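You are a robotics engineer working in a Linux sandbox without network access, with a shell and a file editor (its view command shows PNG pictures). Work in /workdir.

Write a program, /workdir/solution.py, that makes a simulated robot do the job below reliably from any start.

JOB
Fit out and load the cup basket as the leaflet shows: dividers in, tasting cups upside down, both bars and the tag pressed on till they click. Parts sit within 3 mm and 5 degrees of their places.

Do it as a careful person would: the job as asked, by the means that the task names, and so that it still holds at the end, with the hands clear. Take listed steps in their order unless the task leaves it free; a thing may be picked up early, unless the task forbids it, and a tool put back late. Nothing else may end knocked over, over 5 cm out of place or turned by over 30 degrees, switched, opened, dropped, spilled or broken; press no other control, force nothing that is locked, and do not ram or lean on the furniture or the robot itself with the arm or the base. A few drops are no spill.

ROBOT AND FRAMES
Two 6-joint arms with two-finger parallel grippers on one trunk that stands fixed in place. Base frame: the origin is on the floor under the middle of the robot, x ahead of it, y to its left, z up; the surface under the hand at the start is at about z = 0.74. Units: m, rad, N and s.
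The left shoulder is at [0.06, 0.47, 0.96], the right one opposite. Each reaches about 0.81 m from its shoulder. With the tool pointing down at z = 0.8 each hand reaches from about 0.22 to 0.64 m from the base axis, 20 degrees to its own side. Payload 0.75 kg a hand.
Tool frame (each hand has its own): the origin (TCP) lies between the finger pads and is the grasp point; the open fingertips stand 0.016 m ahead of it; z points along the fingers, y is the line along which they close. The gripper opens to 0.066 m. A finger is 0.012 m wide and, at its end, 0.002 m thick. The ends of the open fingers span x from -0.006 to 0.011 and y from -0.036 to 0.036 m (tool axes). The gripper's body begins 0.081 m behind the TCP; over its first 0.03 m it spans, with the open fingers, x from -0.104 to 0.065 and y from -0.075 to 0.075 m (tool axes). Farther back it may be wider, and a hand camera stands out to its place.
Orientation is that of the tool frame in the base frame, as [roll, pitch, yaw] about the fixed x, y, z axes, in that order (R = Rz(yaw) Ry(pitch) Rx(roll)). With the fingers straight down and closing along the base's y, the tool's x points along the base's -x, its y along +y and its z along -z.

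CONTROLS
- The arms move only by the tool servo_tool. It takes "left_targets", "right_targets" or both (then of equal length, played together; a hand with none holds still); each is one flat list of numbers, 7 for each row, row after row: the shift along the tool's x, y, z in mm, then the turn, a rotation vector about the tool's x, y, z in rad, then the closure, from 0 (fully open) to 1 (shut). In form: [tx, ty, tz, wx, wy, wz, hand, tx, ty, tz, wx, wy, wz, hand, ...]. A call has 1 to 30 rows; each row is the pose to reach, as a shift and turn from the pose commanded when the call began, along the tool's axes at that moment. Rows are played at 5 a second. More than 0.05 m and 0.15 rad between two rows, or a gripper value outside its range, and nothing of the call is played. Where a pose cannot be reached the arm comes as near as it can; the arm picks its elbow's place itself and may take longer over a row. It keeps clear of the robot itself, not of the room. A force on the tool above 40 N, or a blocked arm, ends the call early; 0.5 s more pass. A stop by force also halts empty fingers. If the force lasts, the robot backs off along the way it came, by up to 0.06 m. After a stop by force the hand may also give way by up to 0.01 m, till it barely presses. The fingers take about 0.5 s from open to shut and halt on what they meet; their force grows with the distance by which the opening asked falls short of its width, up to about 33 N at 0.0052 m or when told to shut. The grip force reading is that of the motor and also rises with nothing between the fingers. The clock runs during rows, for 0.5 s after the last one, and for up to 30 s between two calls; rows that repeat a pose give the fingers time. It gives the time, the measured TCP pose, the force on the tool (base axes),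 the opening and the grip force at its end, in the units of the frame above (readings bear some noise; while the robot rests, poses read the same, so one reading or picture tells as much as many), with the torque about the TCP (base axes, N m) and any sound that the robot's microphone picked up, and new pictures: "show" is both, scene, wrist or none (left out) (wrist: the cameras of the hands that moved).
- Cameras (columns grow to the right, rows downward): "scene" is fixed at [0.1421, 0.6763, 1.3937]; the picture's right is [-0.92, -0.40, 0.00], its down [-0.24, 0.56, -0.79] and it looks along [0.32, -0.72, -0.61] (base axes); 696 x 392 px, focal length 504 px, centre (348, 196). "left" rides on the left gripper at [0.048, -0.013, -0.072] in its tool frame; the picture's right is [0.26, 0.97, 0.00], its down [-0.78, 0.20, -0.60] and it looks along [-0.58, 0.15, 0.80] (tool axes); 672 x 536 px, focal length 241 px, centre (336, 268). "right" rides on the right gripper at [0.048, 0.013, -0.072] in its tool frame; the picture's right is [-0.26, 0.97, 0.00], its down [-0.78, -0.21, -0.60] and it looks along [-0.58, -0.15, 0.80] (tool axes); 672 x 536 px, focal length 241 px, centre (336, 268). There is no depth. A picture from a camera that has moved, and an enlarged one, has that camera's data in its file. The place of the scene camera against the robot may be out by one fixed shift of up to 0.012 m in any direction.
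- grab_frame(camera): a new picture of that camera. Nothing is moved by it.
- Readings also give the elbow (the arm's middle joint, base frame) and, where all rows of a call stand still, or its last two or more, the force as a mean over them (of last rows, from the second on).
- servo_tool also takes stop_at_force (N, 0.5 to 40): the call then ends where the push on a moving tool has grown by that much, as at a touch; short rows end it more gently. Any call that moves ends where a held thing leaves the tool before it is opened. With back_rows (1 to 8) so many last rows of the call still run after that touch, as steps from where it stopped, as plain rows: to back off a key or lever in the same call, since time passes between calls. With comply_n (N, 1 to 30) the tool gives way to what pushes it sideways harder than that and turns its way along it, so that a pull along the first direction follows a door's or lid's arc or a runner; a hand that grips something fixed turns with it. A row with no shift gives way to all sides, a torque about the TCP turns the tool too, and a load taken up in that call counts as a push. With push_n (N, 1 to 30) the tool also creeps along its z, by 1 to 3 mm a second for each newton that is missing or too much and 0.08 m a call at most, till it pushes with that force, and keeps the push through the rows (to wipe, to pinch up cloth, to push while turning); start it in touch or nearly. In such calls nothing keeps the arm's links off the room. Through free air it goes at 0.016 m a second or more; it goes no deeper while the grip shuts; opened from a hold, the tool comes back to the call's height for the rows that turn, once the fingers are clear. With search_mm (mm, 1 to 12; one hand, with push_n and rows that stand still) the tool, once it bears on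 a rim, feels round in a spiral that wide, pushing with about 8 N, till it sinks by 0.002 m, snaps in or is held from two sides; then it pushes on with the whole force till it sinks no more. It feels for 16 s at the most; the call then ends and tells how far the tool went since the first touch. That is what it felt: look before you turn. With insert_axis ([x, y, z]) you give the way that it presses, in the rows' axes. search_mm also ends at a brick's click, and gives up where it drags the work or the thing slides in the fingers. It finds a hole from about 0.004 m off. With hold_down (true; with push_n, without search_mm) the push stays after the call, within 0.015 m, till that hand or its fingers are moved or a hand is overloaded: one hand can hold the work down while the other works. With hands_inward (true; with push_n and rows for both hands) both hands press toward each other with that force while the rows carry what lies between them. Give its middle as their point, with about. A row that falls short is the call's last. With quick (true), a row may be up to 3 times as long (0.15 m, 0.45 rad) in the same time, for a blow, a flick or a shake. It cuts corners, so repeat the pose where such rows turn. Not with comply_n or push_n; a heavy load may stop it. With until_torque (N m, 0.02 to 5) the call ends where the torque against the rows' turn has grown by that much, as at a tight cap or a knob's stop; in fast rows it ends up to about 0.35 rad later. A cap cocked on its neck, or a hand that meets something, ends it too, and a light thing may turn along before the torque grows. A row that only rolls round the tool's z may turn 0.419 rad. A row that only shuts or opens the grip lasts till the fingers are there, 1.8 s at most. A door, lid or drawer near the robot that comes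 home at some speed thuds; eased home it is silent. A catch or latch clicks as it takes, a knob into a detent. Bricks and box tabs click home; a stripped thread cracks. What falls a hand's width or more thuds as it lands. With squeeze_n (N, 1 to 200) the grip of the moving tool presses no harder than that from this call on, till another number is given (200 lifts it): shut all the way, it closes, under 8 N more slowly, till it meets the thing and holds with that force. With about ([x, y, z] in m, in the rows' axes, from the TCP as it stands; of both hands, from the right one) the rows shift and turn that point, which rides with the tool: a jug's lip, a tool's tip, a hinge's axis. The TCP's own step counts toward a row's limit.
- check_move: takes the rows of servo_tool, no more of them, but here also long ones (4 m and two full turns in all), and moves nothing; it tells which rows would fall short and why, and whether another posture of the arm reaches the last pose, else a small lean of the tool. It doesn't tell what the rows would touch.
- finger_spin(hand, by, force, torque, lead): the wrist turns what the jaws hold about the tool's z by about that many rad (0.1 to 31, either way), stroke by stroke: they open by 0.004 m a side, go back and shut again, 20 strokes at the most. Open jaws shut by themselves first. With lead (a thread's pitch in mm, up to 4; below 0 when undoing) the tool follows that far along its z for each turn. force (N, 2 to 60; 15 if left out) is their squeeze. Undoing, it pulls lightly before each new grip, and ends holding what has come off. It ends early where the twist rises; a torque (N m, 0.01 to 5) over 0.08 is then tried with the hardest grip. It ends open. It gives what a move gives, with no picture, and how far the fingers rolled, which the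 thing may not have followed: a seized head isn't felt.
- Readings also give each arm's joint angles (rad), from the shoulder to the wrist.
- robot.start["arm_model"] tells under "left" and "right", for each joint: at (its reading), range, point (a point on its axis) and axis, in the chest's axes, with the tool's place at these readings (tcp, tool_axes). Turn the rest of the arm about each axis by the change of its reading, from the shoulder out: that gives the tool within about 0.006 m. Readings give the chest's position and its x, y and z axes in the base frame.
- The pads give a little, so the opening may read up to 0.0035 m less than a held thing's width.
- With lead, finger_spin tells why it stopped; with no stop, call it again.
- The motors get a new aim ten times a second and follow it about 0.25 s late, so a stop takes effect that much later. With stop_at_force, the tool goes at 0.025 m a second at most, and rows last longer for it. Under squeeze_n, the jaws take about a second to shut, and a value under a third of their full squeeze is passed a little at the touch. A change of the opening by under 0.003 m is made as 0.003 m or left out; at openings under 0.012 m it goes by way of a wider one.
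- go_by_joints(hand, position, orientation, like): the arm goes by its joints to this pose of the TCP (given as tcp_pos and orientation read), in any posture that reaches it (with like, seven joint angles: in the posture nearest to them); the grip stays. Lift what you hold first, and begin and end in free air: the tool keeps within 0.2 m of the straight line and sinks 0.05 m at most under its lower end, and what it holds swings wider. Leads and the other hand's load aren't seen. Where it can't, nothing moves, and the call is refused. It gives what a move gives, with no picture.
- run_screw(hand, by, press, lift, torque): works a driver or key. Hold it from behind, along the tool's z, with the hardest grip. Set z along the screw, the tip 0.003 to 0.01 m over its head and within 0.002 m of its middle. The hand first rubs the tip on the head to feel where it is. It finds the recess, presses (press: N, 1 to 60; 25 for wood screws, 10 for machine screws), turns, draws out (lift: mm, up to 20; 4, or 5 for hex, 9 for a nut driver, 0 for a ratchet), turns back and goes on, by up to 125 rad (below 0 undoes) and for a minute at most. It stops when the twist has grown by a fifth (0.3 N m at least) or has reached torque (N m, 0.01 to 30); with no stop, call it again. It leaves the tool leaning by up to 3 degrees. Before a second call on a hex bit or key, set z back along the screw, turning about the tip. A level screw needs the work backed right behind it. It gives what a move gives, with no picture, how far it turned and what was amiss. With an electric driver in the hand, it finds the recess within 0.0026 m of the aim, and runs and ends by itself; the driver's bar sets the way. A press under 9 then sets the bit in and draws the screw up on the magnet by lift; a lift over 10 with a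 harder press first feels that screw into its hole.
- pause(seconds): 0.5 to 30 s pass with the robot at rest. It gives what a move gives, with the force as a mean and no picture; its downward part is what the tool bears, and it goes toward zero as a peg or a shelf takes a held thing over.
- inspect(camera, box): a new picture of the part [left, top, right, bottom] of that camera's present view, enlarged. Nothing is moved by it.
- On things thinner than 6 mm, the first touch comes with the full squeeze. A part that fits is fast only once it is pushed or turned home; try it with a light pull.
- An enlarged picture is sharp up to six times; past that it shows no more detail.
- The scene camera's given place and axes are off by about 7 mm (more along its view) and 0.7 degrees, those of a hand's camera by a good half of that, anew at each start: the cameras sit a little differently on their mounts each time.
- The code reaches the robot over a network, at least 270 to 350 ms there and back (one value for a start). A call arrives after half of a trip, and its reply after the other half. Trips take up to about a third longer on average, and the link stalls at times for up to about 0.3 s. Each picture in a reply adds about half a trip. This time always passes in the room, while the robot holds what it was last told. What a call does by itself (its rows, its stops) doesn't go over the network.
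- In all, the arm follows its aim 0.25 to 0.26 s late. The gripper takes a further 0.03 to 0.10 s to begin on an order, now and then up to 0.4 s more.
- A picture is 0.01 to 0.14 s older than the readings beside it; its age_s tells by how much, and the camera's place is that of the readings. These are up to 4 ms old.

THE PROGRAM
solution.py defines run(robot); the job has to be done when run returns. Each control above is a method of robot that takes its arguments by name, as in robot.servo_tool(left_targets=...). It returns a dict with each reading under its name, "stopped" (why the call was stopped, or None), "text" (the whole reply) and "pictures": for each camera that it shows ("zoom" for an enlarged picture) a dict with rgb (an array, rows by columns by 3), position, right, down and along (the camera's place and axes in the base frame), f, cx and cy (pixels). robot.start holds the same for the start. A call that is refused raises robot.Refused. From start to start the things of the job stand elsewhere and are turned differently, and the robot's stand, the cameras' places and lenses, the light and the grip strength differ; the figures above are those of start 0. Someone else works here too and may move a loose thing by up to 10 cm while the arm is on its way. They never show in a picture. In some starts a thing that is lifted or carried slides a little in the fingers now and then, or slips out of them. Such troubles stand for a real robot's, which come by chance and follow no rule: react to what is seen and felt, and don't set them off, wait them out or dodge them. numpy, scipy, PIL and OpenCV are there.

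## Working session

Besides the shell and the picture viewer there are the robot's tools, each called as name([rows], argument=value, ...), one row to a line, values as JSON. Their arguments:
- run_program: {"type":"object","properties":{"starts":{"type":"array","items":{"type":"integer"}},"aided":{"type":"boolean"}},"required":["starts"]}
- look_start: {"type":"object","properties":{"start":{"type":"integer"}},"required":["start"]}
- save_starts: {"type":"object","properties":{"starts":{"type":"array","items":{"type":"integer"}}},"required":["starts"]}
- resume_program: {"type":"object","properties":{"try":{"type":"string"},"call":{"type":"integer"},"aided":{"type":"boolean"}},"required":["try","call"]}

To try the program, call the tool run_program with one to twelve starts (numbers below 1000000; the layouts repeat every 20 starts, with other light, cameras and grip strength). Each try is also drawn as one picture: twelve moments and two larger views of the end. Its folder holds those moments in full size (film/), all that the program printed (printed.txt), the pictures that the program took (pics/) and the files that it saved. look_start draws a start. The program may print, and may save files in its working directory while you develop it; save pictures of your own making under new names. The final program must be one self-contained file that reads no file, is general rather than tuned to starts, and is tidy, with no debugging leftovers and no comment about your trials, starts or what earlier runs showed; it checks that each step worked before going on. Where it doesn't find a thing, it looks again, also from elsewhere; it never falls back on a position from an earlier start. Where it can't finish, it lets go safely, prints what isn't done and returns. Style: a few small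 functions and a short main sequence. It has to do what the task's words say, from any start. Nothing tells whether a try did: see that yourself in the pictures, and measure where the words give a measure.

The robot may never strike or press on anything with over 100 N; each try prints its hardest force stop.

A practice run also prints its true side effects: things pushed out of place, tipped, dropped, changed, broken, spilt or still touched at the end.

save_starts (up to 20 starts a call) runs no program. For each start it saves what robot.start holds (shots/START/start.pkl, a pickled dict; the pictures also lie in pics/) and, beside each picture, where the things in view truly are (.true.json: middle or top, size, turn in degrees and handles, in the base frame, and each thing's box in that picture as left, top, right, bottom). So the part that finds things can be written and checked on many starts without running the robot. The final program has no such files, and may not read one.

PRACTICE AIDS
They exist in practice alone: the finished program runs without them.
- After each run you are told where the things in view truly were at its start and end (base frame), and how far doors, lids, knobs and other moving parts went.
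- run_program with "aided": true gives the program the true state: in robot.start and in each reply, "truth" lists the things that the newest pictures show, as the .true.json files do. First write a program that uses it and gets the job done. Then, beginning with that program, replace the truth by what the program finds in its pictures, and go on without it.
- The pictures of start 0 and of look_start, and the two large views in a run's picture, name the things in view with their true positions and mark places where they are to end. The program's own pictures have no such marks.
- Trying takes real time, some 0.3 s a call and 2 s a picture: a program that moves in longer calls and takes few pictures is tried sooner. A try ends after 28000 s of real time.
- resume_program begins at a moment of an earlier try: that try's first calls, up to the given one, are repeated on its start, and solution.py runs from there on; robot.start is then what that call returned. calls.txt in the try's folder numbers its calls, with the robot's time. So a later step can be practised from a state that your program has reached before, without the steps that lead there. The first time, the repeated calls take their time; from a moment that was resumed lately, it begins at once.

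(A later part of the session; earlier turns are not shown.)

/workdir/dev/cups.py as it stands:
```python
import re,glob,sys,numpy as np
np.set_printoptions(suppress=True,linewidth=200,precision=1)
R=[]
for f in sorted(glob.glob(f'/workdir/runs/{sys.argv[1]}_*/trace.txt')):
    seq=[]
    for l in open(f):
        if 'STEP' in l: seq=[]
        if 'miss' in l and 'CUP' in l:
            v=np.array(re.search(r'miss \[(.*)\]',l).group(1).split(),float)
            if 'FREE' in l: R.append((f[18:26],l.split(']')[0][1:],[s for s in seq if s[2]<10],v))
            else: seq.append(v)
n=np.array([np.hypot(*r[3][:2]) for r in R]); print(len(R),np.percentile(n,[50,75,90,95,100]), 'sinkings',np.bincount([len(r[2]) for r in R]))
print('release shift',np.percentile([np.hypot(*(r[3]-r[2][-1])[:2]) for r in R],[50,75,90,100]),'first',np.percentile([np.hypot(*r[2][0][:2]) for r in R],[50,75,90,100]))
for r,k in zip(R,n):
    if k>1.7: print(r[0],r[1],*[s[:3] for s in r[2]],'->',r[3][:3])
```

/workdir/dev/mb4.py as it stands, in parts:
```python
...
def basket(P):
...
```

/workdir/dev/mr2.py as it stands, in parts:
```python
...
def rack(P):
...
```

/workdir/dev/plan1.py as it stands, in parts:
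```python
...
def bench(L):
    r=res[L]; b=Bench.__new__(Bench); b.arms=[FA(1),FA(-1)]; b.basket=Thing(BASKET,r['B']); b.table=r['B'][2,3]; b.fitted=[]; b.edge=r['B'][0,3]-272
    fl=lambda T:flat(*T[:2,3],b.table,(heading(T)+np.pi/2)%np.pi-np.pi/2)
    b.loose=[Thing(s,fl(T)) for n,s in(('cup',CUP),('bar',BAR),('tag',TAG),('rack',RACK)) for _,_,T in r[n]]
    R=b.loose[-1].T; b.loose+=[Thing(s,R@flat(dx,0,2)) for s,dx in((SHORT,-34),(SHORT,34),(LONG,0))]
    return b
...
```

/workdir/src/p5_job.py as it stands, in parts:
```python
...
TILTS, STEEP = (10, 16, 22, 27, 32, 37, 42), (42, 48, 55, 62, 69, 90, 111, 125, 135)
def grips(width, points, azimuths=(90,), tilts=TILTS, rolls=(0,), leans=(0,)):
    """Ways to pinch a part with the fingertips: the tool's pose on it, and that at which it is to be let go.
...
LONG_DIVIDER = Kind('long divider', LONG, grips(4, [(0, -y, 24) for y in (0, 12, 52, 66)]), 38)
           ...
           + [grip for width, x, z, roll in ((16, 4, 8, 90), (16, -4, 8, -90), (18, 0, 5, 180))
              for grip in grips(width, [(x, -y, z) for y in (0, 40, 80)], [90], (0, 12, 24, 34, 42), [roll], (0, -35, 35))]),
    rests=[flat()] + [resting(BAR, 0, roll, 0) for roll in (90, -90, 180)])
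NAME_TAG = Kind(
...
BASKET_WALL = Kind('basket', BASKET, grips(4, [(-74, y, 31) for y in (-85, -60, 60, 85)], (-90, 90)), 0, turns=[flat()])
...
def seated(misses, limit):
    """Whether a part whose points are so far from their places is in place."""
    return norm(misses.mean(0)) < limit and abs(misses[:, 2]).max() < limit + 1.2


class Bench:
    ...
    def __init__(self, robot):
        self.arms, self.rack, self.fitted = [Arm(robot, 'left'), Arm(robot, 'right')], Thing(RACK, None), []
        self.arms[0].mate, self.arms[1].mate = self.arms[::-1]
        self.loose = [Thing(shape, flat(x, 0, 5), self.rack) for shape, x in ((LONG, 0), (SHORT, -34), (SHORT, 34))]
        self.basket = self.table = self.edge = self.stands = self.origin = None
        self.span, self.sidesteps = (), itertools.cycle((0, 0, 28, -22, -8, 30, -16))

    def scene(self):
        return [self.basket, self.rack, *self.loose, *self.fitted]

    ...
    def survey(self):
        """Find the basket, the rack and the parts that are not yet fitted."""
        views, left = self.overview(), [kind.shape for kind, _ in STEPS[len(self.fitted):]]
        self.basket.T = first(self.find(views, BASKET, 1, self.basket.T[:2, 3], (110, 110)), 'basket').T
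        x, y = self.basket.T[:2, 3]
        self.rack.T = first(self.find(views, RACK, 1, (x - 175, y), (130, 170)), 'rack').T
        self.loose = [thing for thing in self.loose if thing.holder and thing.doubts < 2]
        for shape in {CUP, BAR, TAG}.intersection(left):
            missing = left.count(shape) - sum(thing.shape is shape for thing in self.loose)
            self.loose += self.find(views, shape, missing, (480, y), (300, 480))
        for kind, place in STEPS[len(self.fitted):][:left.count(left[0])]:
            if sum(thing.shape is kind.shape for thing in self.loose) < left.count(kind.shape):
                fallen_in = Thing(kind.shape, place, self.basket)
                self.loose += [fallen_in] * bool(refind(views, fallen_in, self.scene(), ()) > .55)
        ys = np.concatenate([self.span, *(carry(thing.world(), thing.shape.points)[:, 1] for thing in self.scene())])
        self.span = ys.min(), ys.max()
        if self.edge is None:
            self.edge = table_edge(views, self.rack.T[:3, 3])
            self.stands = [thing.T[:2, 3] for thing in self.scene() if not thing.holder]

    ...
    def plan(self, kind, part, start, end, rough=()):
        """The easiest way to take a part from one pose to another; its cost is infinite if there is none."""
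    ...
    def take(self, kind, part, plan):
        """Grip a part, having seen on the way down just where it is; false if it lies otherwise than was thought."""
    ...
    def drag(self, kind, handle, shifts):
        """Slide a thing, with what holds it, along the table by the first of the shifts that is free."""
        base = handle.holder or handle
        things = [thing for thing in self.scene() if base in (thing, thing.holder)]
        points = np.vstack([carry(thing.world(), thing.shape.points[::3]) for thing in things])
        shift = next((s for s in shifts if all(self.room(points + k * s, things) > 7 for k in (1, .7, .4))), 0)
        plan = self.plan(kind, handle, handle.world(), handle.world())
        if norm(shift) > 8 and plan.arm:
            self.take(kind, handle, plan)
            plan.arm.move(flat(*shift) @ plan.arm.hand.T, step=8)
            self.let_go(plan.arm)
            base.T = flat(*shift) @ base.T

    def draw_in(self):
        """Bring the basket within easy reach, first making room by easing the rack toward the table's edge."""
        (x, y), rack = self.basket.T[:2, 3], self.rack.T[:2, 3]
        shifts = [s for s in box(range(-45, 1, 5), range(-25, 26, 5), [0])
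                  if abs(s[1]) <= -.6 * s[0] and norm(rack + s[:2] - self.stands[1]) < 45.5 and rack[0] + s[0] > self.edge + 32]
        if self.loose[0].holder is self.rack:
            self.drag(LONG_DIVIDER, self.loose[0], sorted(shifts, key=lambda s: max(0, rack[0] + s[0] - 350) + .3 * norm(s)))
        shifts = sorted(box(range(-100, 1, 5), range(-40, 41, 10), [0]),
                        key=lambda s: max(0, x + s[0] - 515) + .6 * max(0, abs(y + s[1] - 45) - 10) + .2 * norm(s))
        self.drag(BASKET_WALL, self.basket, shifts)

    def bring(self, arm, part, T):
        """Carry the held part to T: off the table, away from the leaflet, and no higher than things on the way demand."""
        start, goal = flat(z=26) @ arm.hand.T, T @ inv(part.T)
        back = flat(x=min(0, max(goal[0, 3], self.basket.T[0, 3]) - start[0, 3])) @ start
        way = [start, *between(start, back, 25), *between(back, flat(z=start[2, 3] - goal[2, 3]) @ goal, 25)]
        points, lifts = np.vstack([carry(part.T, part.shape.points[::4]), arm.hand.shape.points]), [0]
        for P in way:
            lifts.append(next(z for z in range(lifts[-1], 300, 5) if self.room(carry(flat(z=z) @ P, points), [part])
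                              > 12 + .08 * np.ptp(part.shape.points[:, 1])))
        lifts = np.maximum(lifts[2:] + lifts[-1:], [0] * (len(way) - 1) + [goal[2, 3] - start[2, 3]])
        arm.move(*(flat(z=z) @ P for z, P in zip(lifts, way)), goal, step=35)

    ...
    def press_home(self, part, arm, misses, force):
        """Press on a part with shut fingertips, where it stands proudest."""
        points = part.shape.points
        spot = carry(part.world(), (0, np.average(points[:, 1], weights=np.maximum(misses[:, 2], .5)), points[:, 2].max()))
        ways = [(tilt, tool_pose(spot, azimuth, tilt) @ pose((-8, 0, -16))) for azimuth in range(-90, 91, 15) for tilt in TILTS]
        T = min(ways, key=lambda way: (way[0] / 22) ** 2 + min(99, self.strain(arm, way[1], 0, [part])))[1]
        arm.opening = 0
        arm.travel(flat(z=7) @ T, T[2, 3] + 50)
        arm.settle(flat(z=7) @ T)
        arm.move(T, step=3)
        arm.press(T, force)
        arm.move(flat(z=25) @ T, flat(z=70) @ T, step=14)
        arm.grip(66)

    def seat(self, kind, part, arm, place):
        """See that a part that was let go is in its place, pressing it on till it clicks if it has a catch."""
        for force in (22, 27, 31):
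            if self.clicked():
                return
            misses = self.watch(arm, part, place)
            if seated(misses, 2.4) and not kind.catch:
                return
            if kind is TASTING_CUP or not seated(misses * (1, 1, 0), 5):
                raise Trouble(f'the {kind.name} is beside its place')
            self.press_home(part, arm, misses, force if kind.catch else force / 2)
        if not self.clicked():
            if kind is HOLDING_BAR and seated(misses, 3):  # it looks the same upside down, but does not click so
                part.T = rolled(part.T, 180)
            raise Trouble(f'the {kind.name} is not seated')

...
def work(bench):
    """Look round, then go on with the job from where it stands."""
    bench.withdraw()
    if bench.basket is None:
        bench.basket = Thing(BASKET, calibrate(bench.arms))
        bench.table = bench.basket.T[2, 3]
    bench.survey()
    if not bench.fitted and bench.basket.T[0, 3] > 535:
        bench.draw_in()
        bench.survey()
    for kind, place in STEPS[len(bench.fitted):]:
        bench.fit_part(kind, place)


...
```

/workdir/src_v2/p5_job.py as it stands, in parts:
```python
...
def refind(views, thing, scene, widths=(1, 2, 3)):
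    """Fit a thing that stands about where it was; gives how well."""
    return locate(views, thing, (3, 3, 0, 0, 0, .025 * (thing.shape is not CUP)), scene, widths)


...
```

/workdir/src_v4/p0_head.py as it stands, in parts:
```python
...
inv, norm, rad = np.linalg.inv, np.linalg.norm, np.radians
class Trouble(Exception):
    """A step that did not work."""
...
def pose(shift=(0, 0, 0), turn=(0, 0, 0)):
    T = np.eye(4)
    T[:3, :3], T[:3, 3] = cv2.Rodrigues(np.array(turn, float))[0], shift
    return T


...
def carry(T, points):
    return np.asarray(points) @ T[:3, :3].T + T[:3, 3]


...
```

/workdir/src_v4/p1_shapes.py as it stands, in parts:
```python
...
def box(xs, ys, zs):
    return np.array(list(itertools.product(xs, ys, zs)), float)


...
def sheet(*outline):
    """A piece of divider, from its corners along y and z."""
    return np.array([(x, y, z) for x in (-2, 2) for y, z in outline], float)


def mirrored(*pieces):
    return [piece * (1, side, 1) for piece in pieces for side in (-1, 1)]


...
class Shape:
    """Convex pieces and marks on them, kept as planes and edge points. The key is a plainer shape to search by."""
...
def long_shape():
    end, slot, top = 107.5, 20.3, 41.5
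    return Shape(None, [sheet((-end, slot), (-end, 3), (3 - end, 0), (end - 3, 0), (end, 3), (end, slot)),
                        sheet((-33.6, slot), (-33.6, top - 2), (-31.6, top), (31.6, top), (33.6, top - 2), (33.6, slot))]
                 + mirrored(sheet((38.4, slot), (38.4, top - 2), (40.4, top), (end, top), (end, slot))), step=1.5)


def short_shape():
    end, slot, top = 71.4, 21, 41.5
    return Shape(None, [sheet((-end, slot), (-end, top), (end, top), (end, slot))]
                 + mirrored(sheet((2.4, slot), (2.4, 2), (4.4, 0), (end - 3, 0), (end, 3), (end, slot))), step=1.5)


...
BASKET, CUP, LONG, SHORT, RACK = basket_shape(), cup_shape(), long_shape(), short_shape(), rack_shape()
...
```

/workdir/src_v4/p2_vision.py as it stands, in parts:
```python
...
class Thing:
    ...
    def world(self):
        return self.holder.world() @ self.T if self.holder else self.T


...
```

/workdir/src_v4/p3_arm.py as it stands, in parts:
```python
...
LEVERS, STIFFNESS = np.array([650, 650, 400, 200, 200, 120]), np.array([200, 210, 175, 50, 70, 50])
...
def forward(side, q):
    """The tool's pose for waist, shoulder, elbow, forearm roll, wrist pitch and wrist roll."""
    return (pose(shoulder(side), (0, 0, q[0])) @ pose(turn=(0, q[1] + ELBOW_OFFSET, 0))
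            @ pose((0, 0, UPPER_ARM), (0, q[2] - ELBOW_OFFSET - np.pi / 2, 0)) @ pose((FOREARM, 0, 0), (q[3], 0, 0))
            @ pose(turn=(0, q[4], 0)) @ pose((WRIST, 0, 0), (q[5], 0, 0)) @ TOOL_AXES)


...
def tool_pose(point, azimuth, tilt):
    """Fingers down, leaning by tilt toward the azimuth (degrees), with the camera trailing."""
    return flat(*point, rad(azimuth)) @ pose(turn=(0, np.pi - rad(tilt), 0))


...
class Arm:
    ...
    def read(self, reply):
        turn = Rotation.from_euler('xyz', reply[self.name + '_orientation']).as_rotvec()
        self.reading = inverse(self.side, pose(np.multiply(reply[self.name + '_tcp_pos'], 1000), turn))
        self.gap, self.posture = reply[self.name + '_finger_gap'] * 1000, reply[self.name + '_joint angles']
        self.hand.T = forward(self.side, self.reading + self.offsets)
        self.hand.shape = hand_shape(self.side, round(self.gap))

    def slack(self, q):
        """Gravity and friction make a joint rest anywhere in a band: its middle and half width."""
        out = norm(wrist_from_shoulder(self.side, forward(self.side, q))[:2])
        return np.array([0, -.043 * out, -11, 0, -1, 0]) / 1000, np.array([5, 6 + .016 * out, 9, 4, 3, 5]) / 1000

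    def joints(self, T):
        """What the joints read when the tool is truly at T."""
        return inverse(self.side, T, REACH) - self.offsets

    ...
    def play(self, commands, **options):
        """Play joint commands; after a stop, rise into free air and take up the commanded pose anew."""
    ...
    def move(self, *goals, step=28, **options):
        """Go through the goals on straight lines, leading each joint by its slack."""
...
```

```bash
cd /workdir; cat src/p3_arm.py; cat dev/sv2.py; cat dev/build.sh dev/b.sh
```

```text
# ---------------------------------------------------------------- arms

UPPER_ARM, FOREARM, WRIST, ELBOW_OFFSET, REACH = 305.85, 300., 199.8, .196, 598
TOOL_AXES = pose(turn=(0, np.pi / 2, 0))
LEVERS, STIFFNESS = np.array([650, 650, 400, 200, 200, 120]), np.array([200, 210, 175, 50, 70, 50])


def shoulder(side):
    return np.array([60, 470 * side, 960.])


def forward(side, q):
    """The tool's pose for waist, shoulder, elbow, forearm roll, wrist pitch and wrist roll."""
    return (pose(shoulder(side), (0, 0, q[0])) @ pose(turn=(0, q[1] + ELBOW_OFFSET, 0))
            @ pose((0, 0, UPPER_ARM), (0, q[2] - ELBOW_OFFSET - np.pi / 2, 0)) @ pose((FOREARM, 0, 0), (q[3], 0, 0))
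            @ pose(turn=(0, q[4], 0)) @ pose((WRIST, 0, 0), (q[5], 0, 0)) @ TOOL_AXES)


def wrist_from_shoulder(side, T):
    return T[:3, 3] - WRIST * T[:3, 2] - shoulder(side)


def inverse(side, T, reach=UPPER_ARM + FOREARM - .01):
    """The joints for a pose or, where it is out of reach, for the nearest one with the same axes."""
    w = wrist_from_shoulder(side, T)
    bend = np.arccos((min(norm(w), reach) ** 2 - UPPER_ARM ** 2 - FOREARM ** 2) / (2 * UPPER_ARM * FOREARM))
    lean = np.arctan2(norm(w[:2]), w[2]) - np.arctan2(FOREARM * np.sin(bend), UPPER_ARM + FOREARM * np.cos(bend))
    waist = np.arctan2(w[1], w[0])
    M = inv(flat(yaw=waist) @ pose(turn=(0, lean + bend - np.pi / 2, 0))) @ T @ TOOL_AXES.T
    return np.array([waist, lean - ELBOW_OFFSET, bend + ELBOW_OFFSET, np.arctan2(M[1, 0], -M[2, 0]),
                     np.arccos(M[0, 0]), np.arctan2(M[0, 1], M[0, 2])])


def tool_pose(point, azimuth, tilt):
    """Fingers down, leaning by tilt toward the azimuth (degrees), with the camera trailing."""
    return flat(*point, rad(azimuth)) @ pose(turn=(0, np.pi - rad(tilt), 0))


def between(A, B, step):
    """Poses on the straight way from A to B, at most step mm apart."""
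    swing, shift = heading(B) - heading(A), (B - A)[:3, 3]
    turn = twist(inv(flat(yaw=swing) @ A) @ B)[3:]
    count = int(max(norm(shift), 250 * (abs(swing) + norm(turn))) / step) + 1
    return [flat(*A[:3, 3] + shift * k, swing * k) @ pose(-A[:3, 3]) @ A @ pose(turn=turn * k)
            for k in np.arange(1, count + 1) / count]


class Arm:
    """One arm, its hand and its camera. Poses are true ones: the joints' offsets are allowed for."""

    def __init__(self, robot, name):
        self.robot, self.name, self.side = robot, name, 1 if name == 'left' else -1
        self.lens, self.cast = robot.start['pictures'][name], colour_cast(robot.start['pictures'][name])
        axes = Rotation.from_euler('xyz', (-36.65, 0, 90 - 14.85 * self.side), degrees=True)
        self.mount = pose((48.4, -12.8 * self.side, -72.6), axes.as_rotvec())
        self.hand, self.rest = Thing(None, np.eye(4)), tool_pose((300, 380 * self.side, 1030), -20 * self.side, 5)
        self.offsets, self.opening, self.command, self.clicked, self.mate = np.zeros(6), 66, None, False, None
        self.bias = np.eye(4)  # of its camera against the other hand's, when it watches
        self.read(robot.start)

    def call(self, control, **arguments):
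        """Work a control and read both arms, since the idle one sags; gives why it was stopped, if it was."""
        try:
            reply = control(**arguments)
        except self.robot.Refused as refusal:
            raise Trouble(str(refusal)) from refusal
        self.read(reply)
        self.mate.read(reply)
        self.clicked |= any(word in reply['text'] for word in ('snap', 'click'))
        return reply['stopped']

    def read(self, reply):
        turn = Rotation.from_euler('xyz', reply[self.name + '_orientation']).as_rotvec()
        self.reading = inverse(self.side, pose(np.multiply(reply[self.name + '_tcp_pos'], 1000), turn))
        self.gap, self.posture = reply[self.name + '_finger_gap'] * 1000, reply[self.name + '_joint angles']
        self.hand.T = forward(self.side, self.reading + self.offsets)
        self.hand.shape = hand_shape(self.side, round(self.gap))

    def slack(self, q):
        """Gravity and friction make a joint rest anywhere in a band: its middle and half width."""
        out = norm(wrist_from_shoulder(self.side, forward(self.side, q))[:2])
        return np.array([0, -.043 * out, -11, 0, -1, 0]) / 1000, np.array([5, 6 + .016 * out, 9, 4, 3, 5]) / 1000

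    def joints(self, T):
        """What the joints read when the tool is truly at T."""
        return inverse(self.side, T, REACH) - self.offsets

    def swing(self, T):
        """Go by the joints; after this the robot's commanded pose is known."""
        command = self.joints(T) + self.slack(self.joints(T))[0]
        T = forward(self.side, command)
        self.call(self.robot.go_by_joints, hand=self.name, position=(T[:3, 3] / 1000).tolist(), like=self.posture,
                  orientation=Rotation.from_matrix(T[:3, :3]).as_euler('xyz').tolist())
        self.command = command

    def send(self, rows, **options):
        """Play up to 30 poses; gives why the call was stopped, if it was."""
        origin = inv(forward(self.side, self.command))
        targets = [float(value) for T in rows for value in (*twist(origin @ T), 1 - self.opening / 66)]
        stopped = self.call(self.robot.servo_tool, **{self.name + '_targets': targets}, **options)
        self.command = self.reading if stopped else inverse(self.side, rows[-1])
        return stopped

    def play(self, commands, **options):
        """Play joint commands; after a stop, rise into free air and take up the commanded pose anew."""
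        path = [forward(self.side, q) for q in [self.command, *commands]]
        rows = [row for A, B in zip(path, path[1:]) for row in between(A, B, 35)]
        for first in range(0, len(rows), 30):
            stopped = self.send(rows[first:first + 30], **options)
            if stopped:
                self.send([flat(z=z) @ forward(self.side, self.command) for z in range(12, 73, 12)])
                self.swing(self.hand.T)
                raise Trouble(stopped)

    def move(self, *goals, step=28, **options):
        """Go through the goals on straight lines, leading each joint by its slack."""
        joints = [self.joints(T) for A, B in zip([self.hand.T, *goals], goals) for T in between(A, B, step)]
        commands, lead = [], 0
        for before, q in zip([self.reading, *joints], joints):
            (middle, half), lead = self.slack(q), np.clip(lead + (q - before) * LEVERS, -1, 1)
            commands.append(q + middle + lead * half)
        self.play(commands + [commands[-1]] * 2 + [q + middle], **options)

    def off(self, T):
        """How far the tool is from T; its height counts less, a turn as at the end of a bar."""
        return max(norm((self.hand.T - T)[:3, 3] * (1, 1, .6)), 110 * norm(twist(inv(self.hand.T) @ T)[3:]))

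    def settle(self, T, within=1., tries=4):
        """Nudge the joints till the tool is at T."""
        goal, extra = self.joints(T), np.zeros((3, 6))
        middle, half = self.slack(goal)
        for _ in range(tries):
            if self.off(T) < within:
                break
            short = goal - self.reading
            way = (np.sign(short) * (abs(short) * LEVERS > .4)).astype(int)
            self.play([goal + middle + way * half + extra[way, range(6)]] * 3 + [goal + middle])
            extra[way, range(6)] += abs(way) * np.clip(goal - self.reading, -.25 * half, .25 * half)

    def press(self, T, force):
        """Bear straight down with the fingertips, by sending each joint on by its share of the load."""
        q, tip = self.joints(T), (8, 0, 16)
        rise = np.array([carry(forward(self.side, q + step) - forward(self.side, q), tip)[2] for step in np.eye(6) / 1000])
        self.play([q + self.slack(q)[0] - k * force * rise / STIFFNESS for k in (.2, .4, .6, .8, 1, 1, 1, 1, .6, .3, .1)])

    def grip(self, opening, **options):
        self.opening = opening
        self.play([self.command] * 5, **options)

    def travel(self, T, height):
        """Go to T by way of the given height."""
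        self.move(*(flat(z=max(0, height - P[2, 3])) @ P for P in (self.hand.T, T)), T)

    def aim(self, point, azimuth, tilt, distance):
        """The pose from which the camera sees a point just past the fingertips; the azimuth is toward the other arm."""
        camera = tool_pose(point, -azimuth * self.side, tilt) @ pose(np.multiply((.14, 0, -.99), distance))
        return camera @ pose(-self.mount[:3, 3])

    def look(self, points=None, margin=0):
        """A view of everything, or enlarged round the given points."""
        camera = Thing(None, self.hand.T @ self.mount)
        if points is None:
            picture = self.robot.grab_frame(camera=self.name)['pictures'][self.name]
        else:
            corners = box(*zip(points.min(0) - margin, points.max(0) + margin))
            size, seen = np.array(self.lens['rgb'].shape[1::-1]), carry(inv(camera.T), corners)
            seen = np.clip(size / 2 + self.lens['f'] * seen[:, :2] / np.maximum(seen[:, 2:], 10), 0, size)
            half = size / 2 * np.clip((np.ptp(seen, axis=0) / size).max(), .25, .98)
            middle = np.clip((seen.min(0) + seen.max(0)) / 2, half, size - half)
            window = np.r_[middle - half, middle + half].round().astype(int).tolist()
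            picture = self.robot.inspect(camera=self.name, box=window)['pictures']['zoom']
        view = View(picture, camera, self.cast)
        for s in (-1, 1):
            view.blank(carry(inv(self.mount), finger(s, 85) + (0, s * self.gap / 2, 0)))
        return view

    def find_fingers(self):
        """Set the camera's mount by where the open fingertips show, against one background after another."""
        for azimuth in (0, 45, 90):
            self.move(self.aim((480, 150 * self.side, 740), azimuth, 0, 280))
            camera, picture = Thing(None, self.mount), self.robot.grab_frame(camera=self.name)
            views = [View(p, camera, self.cast) for p in (self.lens, picture['pictures'][self.name])]
            camera.T = inv(seek(views, FINGERTIPS, np.eye(4), (4, 4, 6, 0, 0, 0), (3, 2, 1))) @ camera.T
            spreads = {Thing(FINGERTIPS, np.eye(4)): np.zeros(6), camera: (2.5, 2.5, 5, .004, .004, .004)}
            if fit(views, spreads, (), (2, 1, .5)) > .38:
                self.mount = camera.T
                return
        raise Trouble(f'the {self.name} fingertips are not seen')
from core import *
for f in sorted(glob.glob(f'/workdir/runs/{sys.argv[1]}/s[0-9]*.pkl')):
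    if 'start72' in f: continue
    views=undump(f); b=unck(f.replace('/s0','/sb0').replace('/s1','/sb1').replace('/s2','/sb2').replace('/s3','/sb3').replace('/s4','/sb4'))
    b.overview=lambda:views; b.span=(); 
    try: b.survey()
    except Trouble as e: print(f,e); continue
    n=len(b.fitted); out=[]
    for shape,x in ((LONG,0),(SHORT,34),(SHORT,-34)):
        t=Thing(shape,flat(x,0,5),b.rack); sc=[s for s in b.scene() if not (s.holder is b.rack and abs(s.T[0,3]-x)<9)]
        r=refind(views,t,sc,(1,2,3)); out.append(f'{100*r:.0f}'+('(%.0f,%.0f)'%(t.T[0,3]-x,t.T[1,3]) if n==0 else ''))
    ph=[]
    for i in sorted({max(n-1,0),n,min(n+1,11)}):
        t=Thing(STEPS[i][0].shape,STEPS[i][1],b.basket); sc=[s for s in b.scene() if not(i<n and s is b.fitted[i])]
        ph.append(f"{STEPS[i][0].name[0]}{'+' if i<n else '-'}{100*refind(views,t,sc,()):.0f}")
    print(f[23:25],f[-7:-4],n,*out,'|',*ph,flush=True)
#!/bin/sh
cd /workdir/src && cat "$@" > /workdir/solution.py && python3 -c "import ast;ast.parse(open('/workdir/solution.py').read())"
#!/bin/sh
/workdir/dev/build.sh p0_head.py p1_shapes.py p2_vision.py p3_arm.py p4_bench.py p5_job.py x_hooks.py
```

```bash
cd /workdir; cat src/x_hooks.py; ls runs; ls runs/036
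```

```text
# ================= development hooks (not part of the final program)
import pickle,time,io,sys,traceback
np.set_printoptions(suppress=True,linewidth=200,precision=1)
_G=globals(); _N=[0]; _CALL=[0]; _PIC=[None]
_SH={id(v):k for k,v in list(_G.items()) if isinstance(v,Shape)}
_hs=hand_shape
def hand_shape(side,gap):
    s=_hs(side,gap); _SH[id(s)]=(side,gap); return s
import argparse
class _P(pickle.Pickler):
    def reducer_override(self,o):
        return (argparse.Namespace,(),o.__dict__) if isinstance(o,Thing) else NotImplemented
    def persistent_id(self,o):
        if isinstance(o,Shape): return ('S',_SH[id(o)])
        if isinstance(o,View): return ('V',o.src,o.camera,o.cast,np.packbits(o.clear))
_vi=View.__init__
def _vinit(self,picture,camera,cast): _vi(self,picture,camera,cast); self.src,self.cast=_PIC[0],cast
View.__init__=_vinit
def _ov(v,things,scene):
    im=(255*((v.image**2-.01).clip(0,1))**.8).astype(np.uint8)
    for t,c in zip(things[::-1],((255,0,0),(255,255,0),(0,255,0))):
        i,o=visible_edges(v,t,scene); p=np.floor(v.pixels(carry(v.relative(t),t.shape.points[i]))+.5).astype(int); im[p[:,1],p[:,0]]=c
    return im
_SUP=[None]; _fit=fit
def fit(*a,**k): _SUP[0]=_fit(*a,**k); return _SUP[0]

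_LOC=[0]; _loc=locate
def locate(*a): r=_loc(*a); _LOC[0]=round(100*r); return r
def _log(*a): print(f'[{_CALL[0]}]',*a,file=open('trace.txt','a'))
def _wrapv(name):
    f=_G[name]
    def g(views,*a,**k):
        things=[x for x in a if isinstance(x,Thing)]; T0=[t.T for t in things]
        if len(views)<3 and not _IN[0]:
            with open(f'v{_CALL[0]:03d}_{name}.pkl','wb') as fh: _P(fh).dump((views,a,k))
        r=f(views,*a,**k)
        if len(views)<3 and not _IN[0]:
            cv2.imwrite(f'v{_CALL[0]:03d}_{name}.jpg',np.hstack([_ov(v,things,a[len(things)]) for v in views])[...,::-1],[1,92])
            if name=='align' or not _IN[0]: _log(name,round(100*r),_LOC[0],*[twist(inv(A)@t.T)*[1,1,1,57.3,57.3,57.3] for A,t in zip(T0,things)])
        return r
    _G[name]=g
for _n in('refind','align'): _wrapv(_n)
_IN=[0]; _rf=refind_fallen
def refind_fallen(views,thing,rests,middle,scene,support):
    _IN[0]=1; r=_rf(views,thing,rests,middle,scene,support); _IN[0]=0; _log('fallen',r,thing.T[2,:3])
    if r: cv2.imwrite(f'v{_CALL[0]:03d}_refind.jpg',_ov(views[0],[thing],scene)[...,::-1])
    return r
class _R:
    def __init__(s,r): s.r=r; s.start=r.start; s.Refused=r.Refused
    def __getattr__(s,n):
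        def f(**k):
            _CALL[0]+=1; r=getattr(s.r,n)(**k)
            if n in('grab_frame','inspect'): _PIC[0]=_CALL[0]
            else:
                h='left' if 'left_targets' in k or k.get('hand')=='left' else 'right'
                t=' | '.join(l for l in r['text'].split('\n') if any(w in l.lower() for w in('heard',)))
                open('log.txt','a').write(f"{_CALL[0]} {n} {h} {[(a,b) for a,b in k.items() if 'targets' not in a]} rows {len(k.get(h+'_targets',[]))//7} tcp {np.multiply(r[h+'_tcp_pos'],1000)} F {r[h+'_ft_force']} gap {r[h+'_finger_gap']} {r[h+'_gripper_force']} stopped {r['stopped']} {t}\n")
                if r['stopped'] or t: _log('stop:',str(r['stopped'])[:70],t[:100],r[h+'_ft_force']); open('texts.txt','a').write(f"--- {_CALL[0]}\n{r['text']}\n")
            return r
        return f
def _wrapm(name,desc):
    f=getattr(Bench,name)
    def g(self,*a,**k):
        try: return f(self,*a,**k)
        finally: _log(name,desc(self,*a,**k))
    setattr(Bench,name,g)
_wrapm('take',lambda b,kind,part,p:f"{kind.name} {part.world()[:2,3]} {p.arm.name} up {part.world()[2,:3]} tilt {np.degrees(np.arccos(-p.grip.pick[2,2])):.0f} g {p.grip.pick[1,3]:.0f} w {p.grip.width} cost {p.cost:.1f} gap {p.arm.gap:.1f}")
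_wrapm('survey',lambda b:f"B {b.basket.T[:3,3]} edge {b.edge or 0:.0f} "+' '.join(f"{_SH[id(t.shape)]}{t.T[:2,3].round().astype(int)}" for t in b.scene()[1:] if t and not t.holder))
_wrapm('press_home',lambda b,p,a,m,f:f'{f} clicks {a.clicked}')
_wrapm('put_down',lambda b,a,p,T:f'{T.world()[:3,3]}')
_ovw=Bench.overview
def _o(self):
    views=_ovw(self)
    with open(f's{_CALL[0]:03d}.pkl','wb') as fh: _P(fh).dump(views)
    with open(f'sb{_CALL[0]:03d}.pkl','wb') as fh: _dumpb(self,fh)
    return views
Bench.overview=_o
_watch=Bench.watch
def _w(self,arm,part,place):
    m=_watch(self,arm,part,place)
    _log('  miss',twist(inv(flat(*place[:3,3]))@inv(self.basket.T)@part.world()@inv(place)@flat(*place[:3,3]))*[1,1,1,57.3,57.3,57.3],'held' if part.holder is arm.hand else 'FREE',_SH[id(part.shape)])
    return m
Bench.watch=_w
class _PB(_P):
    def persistent_id(self,o):
        if isinstance(o,_R): return ('R',)
        if isinstance(o,np.ndarray) and o.size>1e5: return ('Z',o.shape)
        return _P.persistent_id(self,o)
def _dumpb(self,fh): _PB(fh).dump(({k:v for k,v in self.__dict__.items() if k not in('arms','sidesteps')},[{k:v for k,v in a.__dict__.items() if k not in('last','mate')} for a in self.arms]))
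_fp=Bench.fit_part
def _f(self,kind,place):
    with open(f'ck{_CALL[0]:03d}.pkl','wb') as fh: _dumpb(self,fh)
    _log('STEP',len(self.fitted),'cpu',round(time.process_time()))
    return _fp(self,kind,place)
Bench.fit_part=_f
_CK=None #CK
if _CK:
    import base64
    _work=work
    _AT=[0]
    def work(bench):
        _AT[0]+=1
        if _AT[0]>1: return _work(bench)
        class U(pickle.Unpickler):
            def find_class(s,m,n): return (lambda:Thing(None,None)) if n=='Namespace' else super().find_class(m,n)
            def persistent_load(s,p):
                return bench.arms[0].robot if p[0]=='R' else np.zeros(p[1],np.uint8) if p[0]=='Z' else _G[p[1]] if isinstance(p[1],str) else hand_shape(*p[1])
        b,arms=U(io.BytesIO(base64.b64decode(_CK))).load(); bench.__dict__.update(b)
        for a,d in zip(bench.arms,arms): a.clicked=False; a.__dict__.update(d)
        #INJECT
        for kind,place in STEPS[len(bench.fitted):]: bench.fit_part(kind,place)
    def _ai(self,robot,name): self.robot=robot
    Arm.__init__=_ai
_read=Arm.read; _REC=[]
def _rd(self,reply):
    _read(self,reply); self.last=reply
Arm.read=_rd
_play=Arm.play
def _pl(self,commands,**k):
    try: return _play(self,commands,**k)
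    finally: _REC.append((_CALL[0],self.side,self.command,self.reading,self.last[self.name+'_ft_force'],self.last[self.name+'_wrist_torque'],commands[-2:]))
Arm.play=_pl
_run=run
_print=print
def print(*a,**k):
    _print(*a,**k)
    if not k: _log('PRINT',*a)
def run(robot):
    t0=time.process_time()
    try: _run(_R(robot))
    except Exception: _log('CRASH',traceback.format_exc()); raise
    finally: pickle.dump(_REC,open('rec.pkl','wb')); print('cpu',round(time.process_time()-t0))
001_start0
003_start0
004_start4
005_start4
006_start4
007_start4
008_start4
009_start4
010_start0
010_start10
010_start15
010_start24
011_start1
011_start10
011_start12
011_start15
011_start3
012_start10
013_start10
014_start15
014_start2
015_start20
015_start21
015_start22
015_start23
015_start24
015_start25
015_start26
015_start27
015_start28
015_start29
016_start30
016_start31
016_start32
016_start33
016_start34
016_start35
016_start36
016_start37
016_start38
016_start39
017_start12
018_start12
019_start12
020_start12
021_start12
022_start12
023_start12
024_start12
025_start12
026_start12
027_start40
027_start41
027_start42
027_start43
027_start44
027_start45
028_start46
028_start47
028_start48
028_start49
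028_start50
028_start51
029_start52
029_start53
029_start54
029_start55
029_start56
029_start57
029_start58
029_start59
029_start60
029_start61
029_start62
029_start63
030_start47
031_start61
032_start61
033_start61
034_start61
035_start64
035_start65
035_start66
035_start67
035_start68
035_start69
035_start70
035_start71
035_start72
035_start73
035_start74
035_start75
036_start76
036_start77
036_start78
036_start79
036_start80
036_start81
036_start82
036_start83
036_start84
036_start85
036_start86
036_start87ls: cannot access 'runs/036': No such file or directory
```

```bash
cd /workdir; python3 - <<'E'
import re
p='src/p5_job.py'; s=open(p).read()
def rep(a,b):
    global s
    assert s.count(a)==1,(s.count(a),a)
    s=s.replace(a,b)
rep("""        self.loose = [thing for thing in self.loose if thing.holder and thing.doubts < 2]
""","""        self.loose = [thing for thing in self.loose if thing.holder and thing.doubts < 2
                      or thing.holder is self.rack and refind(views, thing, self.scene()) > .3]
""")
rep("""            self.take(kind, handle, plan)
            plan.arm.move(""","""            if not self.take(kind, handle, plan):
                raise Trouble(f'the {kind.name} has been moved')
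            plan.arm.move(""")
rep("""        shifts = [s for s in box(range(-45, 1, 5), range(-25, 26, 5), [0])
                  if abs(s[1]) <= -.6 * s[0] and norm(rack + s[:2] - self.stands[1]) < 45.5 and rack[0] + s[0] > self.edge + 32]
        if self.loose[0].holder is self.rack:
            self.drag(LONG_DIVIDER, self.loose[0], sorted(shifts, key=lambda s: max(0, rack[0] + s[0] - 350) + .3 * norm(s)))
""","""        shifts = [s for s in box(range(-45, 1, 5), range(-25, 26, 5), [0]) if abs(s[1]) <= -.6 * s[0]
                  and norm(rack + s[:2] - self.stands[1]) < 45.5 and rack[0] + s[0] > self.edge + 32]
        shifts.sort(key=lambda s: max(0, rack[0] + s[0] - 350) + .3 * norm(s))
        for part in self.loose:
            if part.shape is LONG and part.holder is self.rack:
                self.drag(LONG_DIVIDER, part, shifts)
""")
rep("""        self.drag(BASKET_WALL, self.basket, shifts)
""","""        self.drag(BASKET_WALL, self.basket, shifts)
        self.farthest = max(self.farthest, self.basket.T[0, 3] + 15)
""")
rep("""        self.span, self.sidesteps = (), itertools""","""        self.span, self.farthest, self.sidesteps = (), 535, itertools""")
rep("""    if not bench.fitted and bench.basket.T[0, 3] > 535:""","""    if bench.basket.T[0, 3] > bench.farthest:""")
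rep("goal, step=35)","goal, step=22)")
rep("if seated(misses, 2.4) and not kind.catch","if seated(misses, 2.3) and not kind.catch")
open(p,'w').write(s)
E
awk 'length>120{print FILENAME":"FNR": "length}' src/p?_*.py; python dev/cups.py 036 | tail -8; python dev/cups.py 035 | tail -4; grep -h "survey" runs/03[56]_*/trace.txt | cut -c1-60 | head -70
```

```text
src/p1_shapes.py:114: 121
src/p3_arm.py:145: 123
src/p3_arm.py:146: 122
src/p5_job.py:44: 125
src/p5_job.py:297: 122
src/p5_job.py:371: 123
src/p5_job.py:372: 128
72 [0.9 1.2 1.5 1.7 2.3] sinkings [ 0 56 11  5]
release shift [0.5 1.  1.5 2.1] first [1.1 1.7 2.5 4.2]
start76/ 254 [ 1.2 -1.   0.1] -> [ 1.2 -1.7  0.8]
start79/ 157 [2.4 1.2 0.1] [2.3 1.6 0.2] [-1.5 -1.1  0.8] -> [-1.6 -1.   0.3]
start79/ 318 [ 1.7 -0.2  0.1] -> [1.7 0.1 1. ]
start82/ 231 [ 0.3 -2.6  0.2] [-0.1  0.3  0.5] -> [0.2 2.3 0.2]
start83/ 228 [ 1.1 -1.4  0. ] -> [ 1.1 -1.3  0.6]
start69/ 472 [ 1.8 -2.4  4.7] [ 1.9 -1.5  4.7] [ 2.8 -2.2  4.5] -> [ 4.3 -1.9  6.7]
start69/ 528 [ 3.1 -1.4  3.6] [ 3.6 -1.2  2.5] [-0.5 -0.5  4. ] -> [ 2.  -0.5  0.8]
start70/ 220 [ 0.3 -0.7  0.5] -> [0.5 1.7 0.2]
start73/ 348 [ 0.1  1.7 -0. ] [-0.1 -1.9  0.2] [-1.4  2.3 -0.4] -> [ 2.1 -1.7  1.3]
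[37] survey B [516.5  15.8 741. ] edge 243 RACK[342  -7] CUP
[163] survey B [517.2  17.  741. ] edge 243 RACK[341  -6] CU
[37] survey B [510.   22.1 741. ] edge 239 RACK[310  16] CUP
[187] survey B [510.   22.3 741. ] edge 239 RACK[310  16] CU
[37] survey B [568.2  23.3 741.9] edge 297 RACK[396  59] CUP
[71] survey B [536.9  44.6 741.9] edge 297 RACK[371  52] CUP
[37] survey B [513.2 -30.2 740.6] edge 241 RACK[340 -24] CUP
[161] survey B [513.3 -29.9 740.6] edge 241 RACK[339 -24] CU
[37] survey B [561.1  20.5 740.5] edge 292 RACK[379 -15] CUP
[72] survey B [527.8  35.5 740.5] edge 292 RACK[352 -14] CUP
[37] survey B [513.7  66.5 742.8] edge 242 RACK[321 106] CUP
[139] survey B [512.5  68.4 742.8] edge 242 RACK[319 106] CU
[295] survey B [512.7  68.7 742.8] edge 242 RACK[319 108] CU
[397] survey B [512.5  68.  742.8] edge 242 RACK[319 106] CU
[489] survey B [512.6  68.4 742.8] edge 242 RACK[319 106] BA
[37] survey B [616.6  26.  740.5] edge 346 RACK[445  54] CUP
[75] survey B [567.3  41.1 740.5] edge 346 RACK[403  54] CUP
[37] survey B [568.   15.3 740.2] edge 299 RACK[374  -3] CUP
[71] survey B [521.4  39.7 740.2] edge 299 RACK[353  -3] CUP
[37] survey B [512.7  18.  739.7] edge 242 RACK[341  23] CUP
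[114] survey B [515.3  15.8 739.7] edge 242 RACK[341  23] CU
[133] survey B [515.8  16.  739.7] edge 242 RACK[341  23] CU
[152] survey B [515.5  15.9 739.7] edge 242 RACK[341  24] CU
[202] survey B [515.9  18.3 739.7] edge 242 RACK[340  24] CU
[221] survey B [515.8  17.7 739.7] edge 242 RACK[340  23] CU
[240] survey B [515.6  18.8 739.7] edge 242 RACK[340  25] CU
[256] survey B [515.6  17.8 739.7] edge 242 RACK[340  23] CU
[272] survey B [515.5  18.2 739.7] edge 242 RACK[340  23] CU
[288] survey B [516.2  17.7 739.7] edge 242 RACK[341  23] CU
[304] survey B [515.9  17.6 739.7] edge 242 RACK[340  24] CU
[320] survey B [515.3  18.2 739.7] edge 242 RACK[340  24] CU
[37] survey B [574.6  72.3 739.1] edge 304 RACK[363  78] CUP
[71] survey B [522.   59.6 739.1] edge 304 RACK[351  77] CUP
[279] survey B [521.8  59.8 739.1] edge 304 RACK[349  78] CU
[37] survey B [521.8  21.4 738.7] edge 250 RACK[325 -17] CUP
[37] survey B [614.1  64.5 740.1] edge 342 RACK[413  31] CUP
[71] survey B [544.8  60.2 740.1] edge 342 RACK[380  29] CUP
[37] survey B [510.  119.8 740.9] edge 240 RACK[319 152] CUP
[174] survey B [509.9 120.  740.9] edge 240 RACK[318 152] CU
[37] survey B [560.5  16.  740. ] edge 291 RACK[358  90] CUP
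[71] survey B [520.8  38.1 740. ] edge 291 RACK[352  90] CUP
[355] survey B [520.7  38.5 740. ] edge 291 RACK[350  90] BA
[37] survey B [565.9  68.5 740.3] edge 293 RACK[388  79] CUP
[74] survey B [525.4  57.5 740.3] edge 293 RACK[352  79] CUP
[37] survey B [518.5  21.8 740.4] edge 245 RACK[324  20] CUP
[37] survey B [569.   25.  740.8] edge 297 RACK[364  60] CUP
[71] survey B [517.5  48.6 740.8] edge 297 RACK[352  59] CUP
[37] survey B [566.2 115.7 740.5] edge 295 RACK[378  99] CUP
[71] survey B [527.6  83.5 740.5] edge 295 RACK[353  98] CUP
[265] survey B [527.5  83.4 740.5] edge 295 RACK[351  98] CU
[324] survey B [527.2  83.5 740.5] edge 295 RACK[351  98] CU
[37] survey B [566.3  70.2 741.5] edge 295 RACK[370  89] CUP
[71] survey B [528.9  58.1 741.5] edge 295 RACK[354  86] CUP
[352] survey B [528.4  58.6 741.5] edge 295 RACK[354  87] CU
[37] survey B [515.3 170.3 740.5] edge 245 RACK[308 220] CUP
[301] survey B [515.5 170.5 740.5] edge 245 RACK[309 221] BA
[37] survey B [517.2  17.4 740.1] edge 244 RACK[343  -6] CUP
[374] survey B [516.8  17.5 740.1] edge 244 RACK[342  -6] BA
[37] survey B [510.6  22.2 740.5] edge 240 RACK[311  16] CUP
[210] survey B [510.3  22.5 740.5] edge 240 RACK[311  16] CU
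[37] survey B [569.8  23.6 741.1] edge 298 RACK[397  60] CUP
[71] survey B [536.9  44.5 741.1] edge 298 RACK[376  44] CUP
[90] survey B [536.9  44.2 741.1] edge 298 RACK[375  43] CUP
[114] survey B [537.3  44.2 741.1] edge 298 RACK[382  43] CU
[37] survey B [514.6 -30.7 740. ] edge 242 RACK[341 -24] CUP
[207] survey B [515.  -29.2 740. ] edge 242 RACK[339 -24] CU
```

```bash
cd /workdir; python3 - <<'E'
def edit(p,pairs):
    s=open(p).read()
    for a,b in pairs:
        assert s.count(a)==1,(s.count(a),a)
        s=s.replace(a,b)
    open(p,'w').write(s)
edit('src/p1_shapes.py',[("""    return Shape(None, [sheet((-end, slot), (-end, 3), (3 - end, 0), (end - 3, 0), (end, 3), (end, slot)),
                        sheet((-33.6, slot), (-33.6, top - 2), (-31.6, top), (31.6, top), (33.6, top - 2), (33.6, slot))]
                 + mirrored(sheet((38.4, slot), (38.4, top - 2), (40.4, top), (end, top), (end, slot))), step=1.5)
""","""    lower = sheet((-end, slot), (-end, 3), (3 - end, 0), (end - 3, 0), (end, 3), (end, slot))
    middle = sheet((-33.6, slot), (-33.6, top - 2), (-31.6, top), (31.6, top), (33.6, top - 2), (33.6, slot))
    outer = sheet((38.4, slot), (38.4, top - 2), (40.4, top), (end, top), (end, slot))
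    return Shape(None, [lower, middle, *mirrored(outer)], step=1.5)
"""),("""    return Shape(None, [sheet((-end, slot), (-end, top), (end, top), (end, slot))]
                 + mirrored(sheet((2.4, slot), (2.4, 2), (4.4, 0), (end - 3, 0), (end, 3), (end, slot))), step=1.5)
""","""    upper = sheet((-end, slot), (-end, top), (end, top), (end, slot))
    leg = sheet((2.4, slot), (2.4, 2), (4.4, 0), (end - 3, 0), (end, 3), (end, slot))
    return Shape(None, [upper, *mirrored(leg)], step=1.5)
""")])
edit('src/p3_arm.py',[("""        q, tip = self.joints(T), (8, 0, 16)
        rise = np.array([carry(forward(self.side, q + step) - forward(self.side, q), tip)[2] for step in np.eye(6) / 1000])
        self.play([q + self.slack(q)[0] - k * force * rise / STIFFNESS for k in (.2, .4, .6, .8, 1, 1, 1, 1, .6, .3, .1)])
""","""        q, tip = self.joints(T), (8, 0, 16)
        rises = [carry(forward(self.side, q + step) - forward(self.side, q), tip)[2] for step in np.eye(6) / 1000]
        load = force * np.array(rises) / STIFFNESS
        self.play([q + self.slack(q)[0] - k * load for k in (.2, .4, .6, .8, 1, 1, 1, 1, .6, .3, .1)])
""")])
edit('src/p5_job.py',[("""              for grip in grips(width, [(x, -y, z) for y in (0, 40, 80)], [90], (0, 12, 24, 34, 42), [roll], (0, -35, 35))]),
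""","""              for grip in grips(width, [(x, -y, z) for y in (0, 40, 80)], tilts=(0, 12, 24, 34, 42), rolls=[roll],
                                leans=(0, -35, 35))]),
"""),("""        \"\"\"Carry the held part to T: off the table, away from the leaflet, and no higher than things on the way demand.\"\"\"
""","""        \"\"\"Carry the held part to T: off the table, away from the leaflet, and no higher than the way demands.\"\"\"
"""),("""        points = part.shape.points
        spot = carry(part.world(), (0, np.average(points[:, 1], weights=np.maximum(misses[:, 2], .5)), points[:, 2].max()))
        ways = [(tilt, tool_pose(spot, azimuth, tilt) @ pose((-8, 0, -16))) for azimuth in range(-90, 91, 15) for tilt in TILTS]
""","""        _, ys, zs = part.shape.points.T
        spot = carry(part.world(), (0, np.average(ys, weights=np.maximum(misses[:, 2], .5)), zs.max()))
        ways = [(tilt, tool_pose(spot, azimuth, tilt) @ pose((-8, 0, -16)))
                for azimuth in range(-90, 91, 15) for tilt in TILTS]
""")])
E
awk 'length>120{print FILENAME":"FNR": "length}' src/p?_*.py; dev/b.sh; cat dev/t8.py | head -40; cat dev/par.sh; cat dev/ck.py
```

```text
from core import *
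import core
N={id(v):k for k,v in list(globals().items()) if isinstance(v,Shape)}
LOG=[]
class A:
    def __init__(s,r,n): s.side=1 if n=='left' else -1; s.name=n[0]; s.clicked=False; s.hand=Thing(hand_shape(s.side,20),np.eye(4))
    def move(s,*g,**k): s.hand.T=g[-1]; s.top=max(T[2,3] for T in g)
    def settle(s,*a): pass
core.Arm=A
def take(b,kind,part,p):
    g=p.grip.pick; p.arm.hand.T=part.world()@p.start@g
    LOG.append(f"{kind.name[0]}{p.arm.name.upper()}{np.degrees(np.arccos(-g[2,2])):.0f}{'/%.0f'%g[1,3] if abs(g[1,3])>8 and kind is not TASTING_CUP else ''}:{p.cost:.0f}")
    return True
Bench.take=take; Bench.let_go=lambda b,a:None
def lower(b,kind,part,arm,place): arm.hand.T=b.basket.T@place@inv(part.T)
Bench.lower=lower; Bench.seat=lambda *a:None
def make(L):
    things,e=pickle.load(open(f'/workdir/tmp/lay{L}.pkl','rb'))
    b=Bench(None); b.basket=Thing(BASKET,things[0][1]); b.rack.T=things[1][1]; b.table=b.basket.T[2,3]; b.edge=b.basket.T[0,3]-271
    b.loose+=[Thing(globals()[n],T) for n,T in things[2:]]; b.stands=[T[:2,3] for n,T in things]
    ys=np.concatenate([carry(t.world(),t.shape.points)[:,1] for t in b.scene()]); b.span=ys.min(),ys.max()
    return b
if __name__=='__main__':
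  for L in map(int,sys.argv[1:]):
    b=make(L); B0=b.basket.T; R0=b.rack.T; LOG.clear(); t=time.time()
    if B0[0,3]>535: b.draw_in()
    LOG.append('|')
    try:
        for kind,place in STEPS: b.fit_part(kind,place)
    except Trouble as e: LOG.append(str(e))
    print(L,b.basket.T[:2,3].round(),round(norm(b.rack.T-R0)),*LOG,round(time.time()-t),flush=True)
#!/bin/sh
export OMP_NUM_THREADS=1 OPENBLAS_NUM_THREADS=1; cd /workdir/dev
python $1 0 1 2 3 4 5 6 7 8 9 > ../tmp/o1 2>&1 & python $1 10 11 12 13 14 15 16 17 18 19 > ../tmp/o2 2>&1; wait; cat ../tmp/o1 ../tmp/o2
import sys,base64,subprocess
subprocess.run('/workdir/dev/b.sh')
s=open('/workdir/solution.py').read()
s=s.replace("_CK=None #CK","_CK=%r"%base64.b64encode(open(f'/workdir/runs/{sys.argv[1]}/ck{int(sys.argv[2]):03d}.pkl','rb').read()))
s=s.replace('_CALL=[0]',f'_CALL=[{int(sys.argv[2])}]')
if len(sys.argv)>3: s=s.replace('#INJECT',open(sys.argv[3]).read().strip().replace('\n','\n        '))
open('/workdir/solution.py','w').write(s)
```

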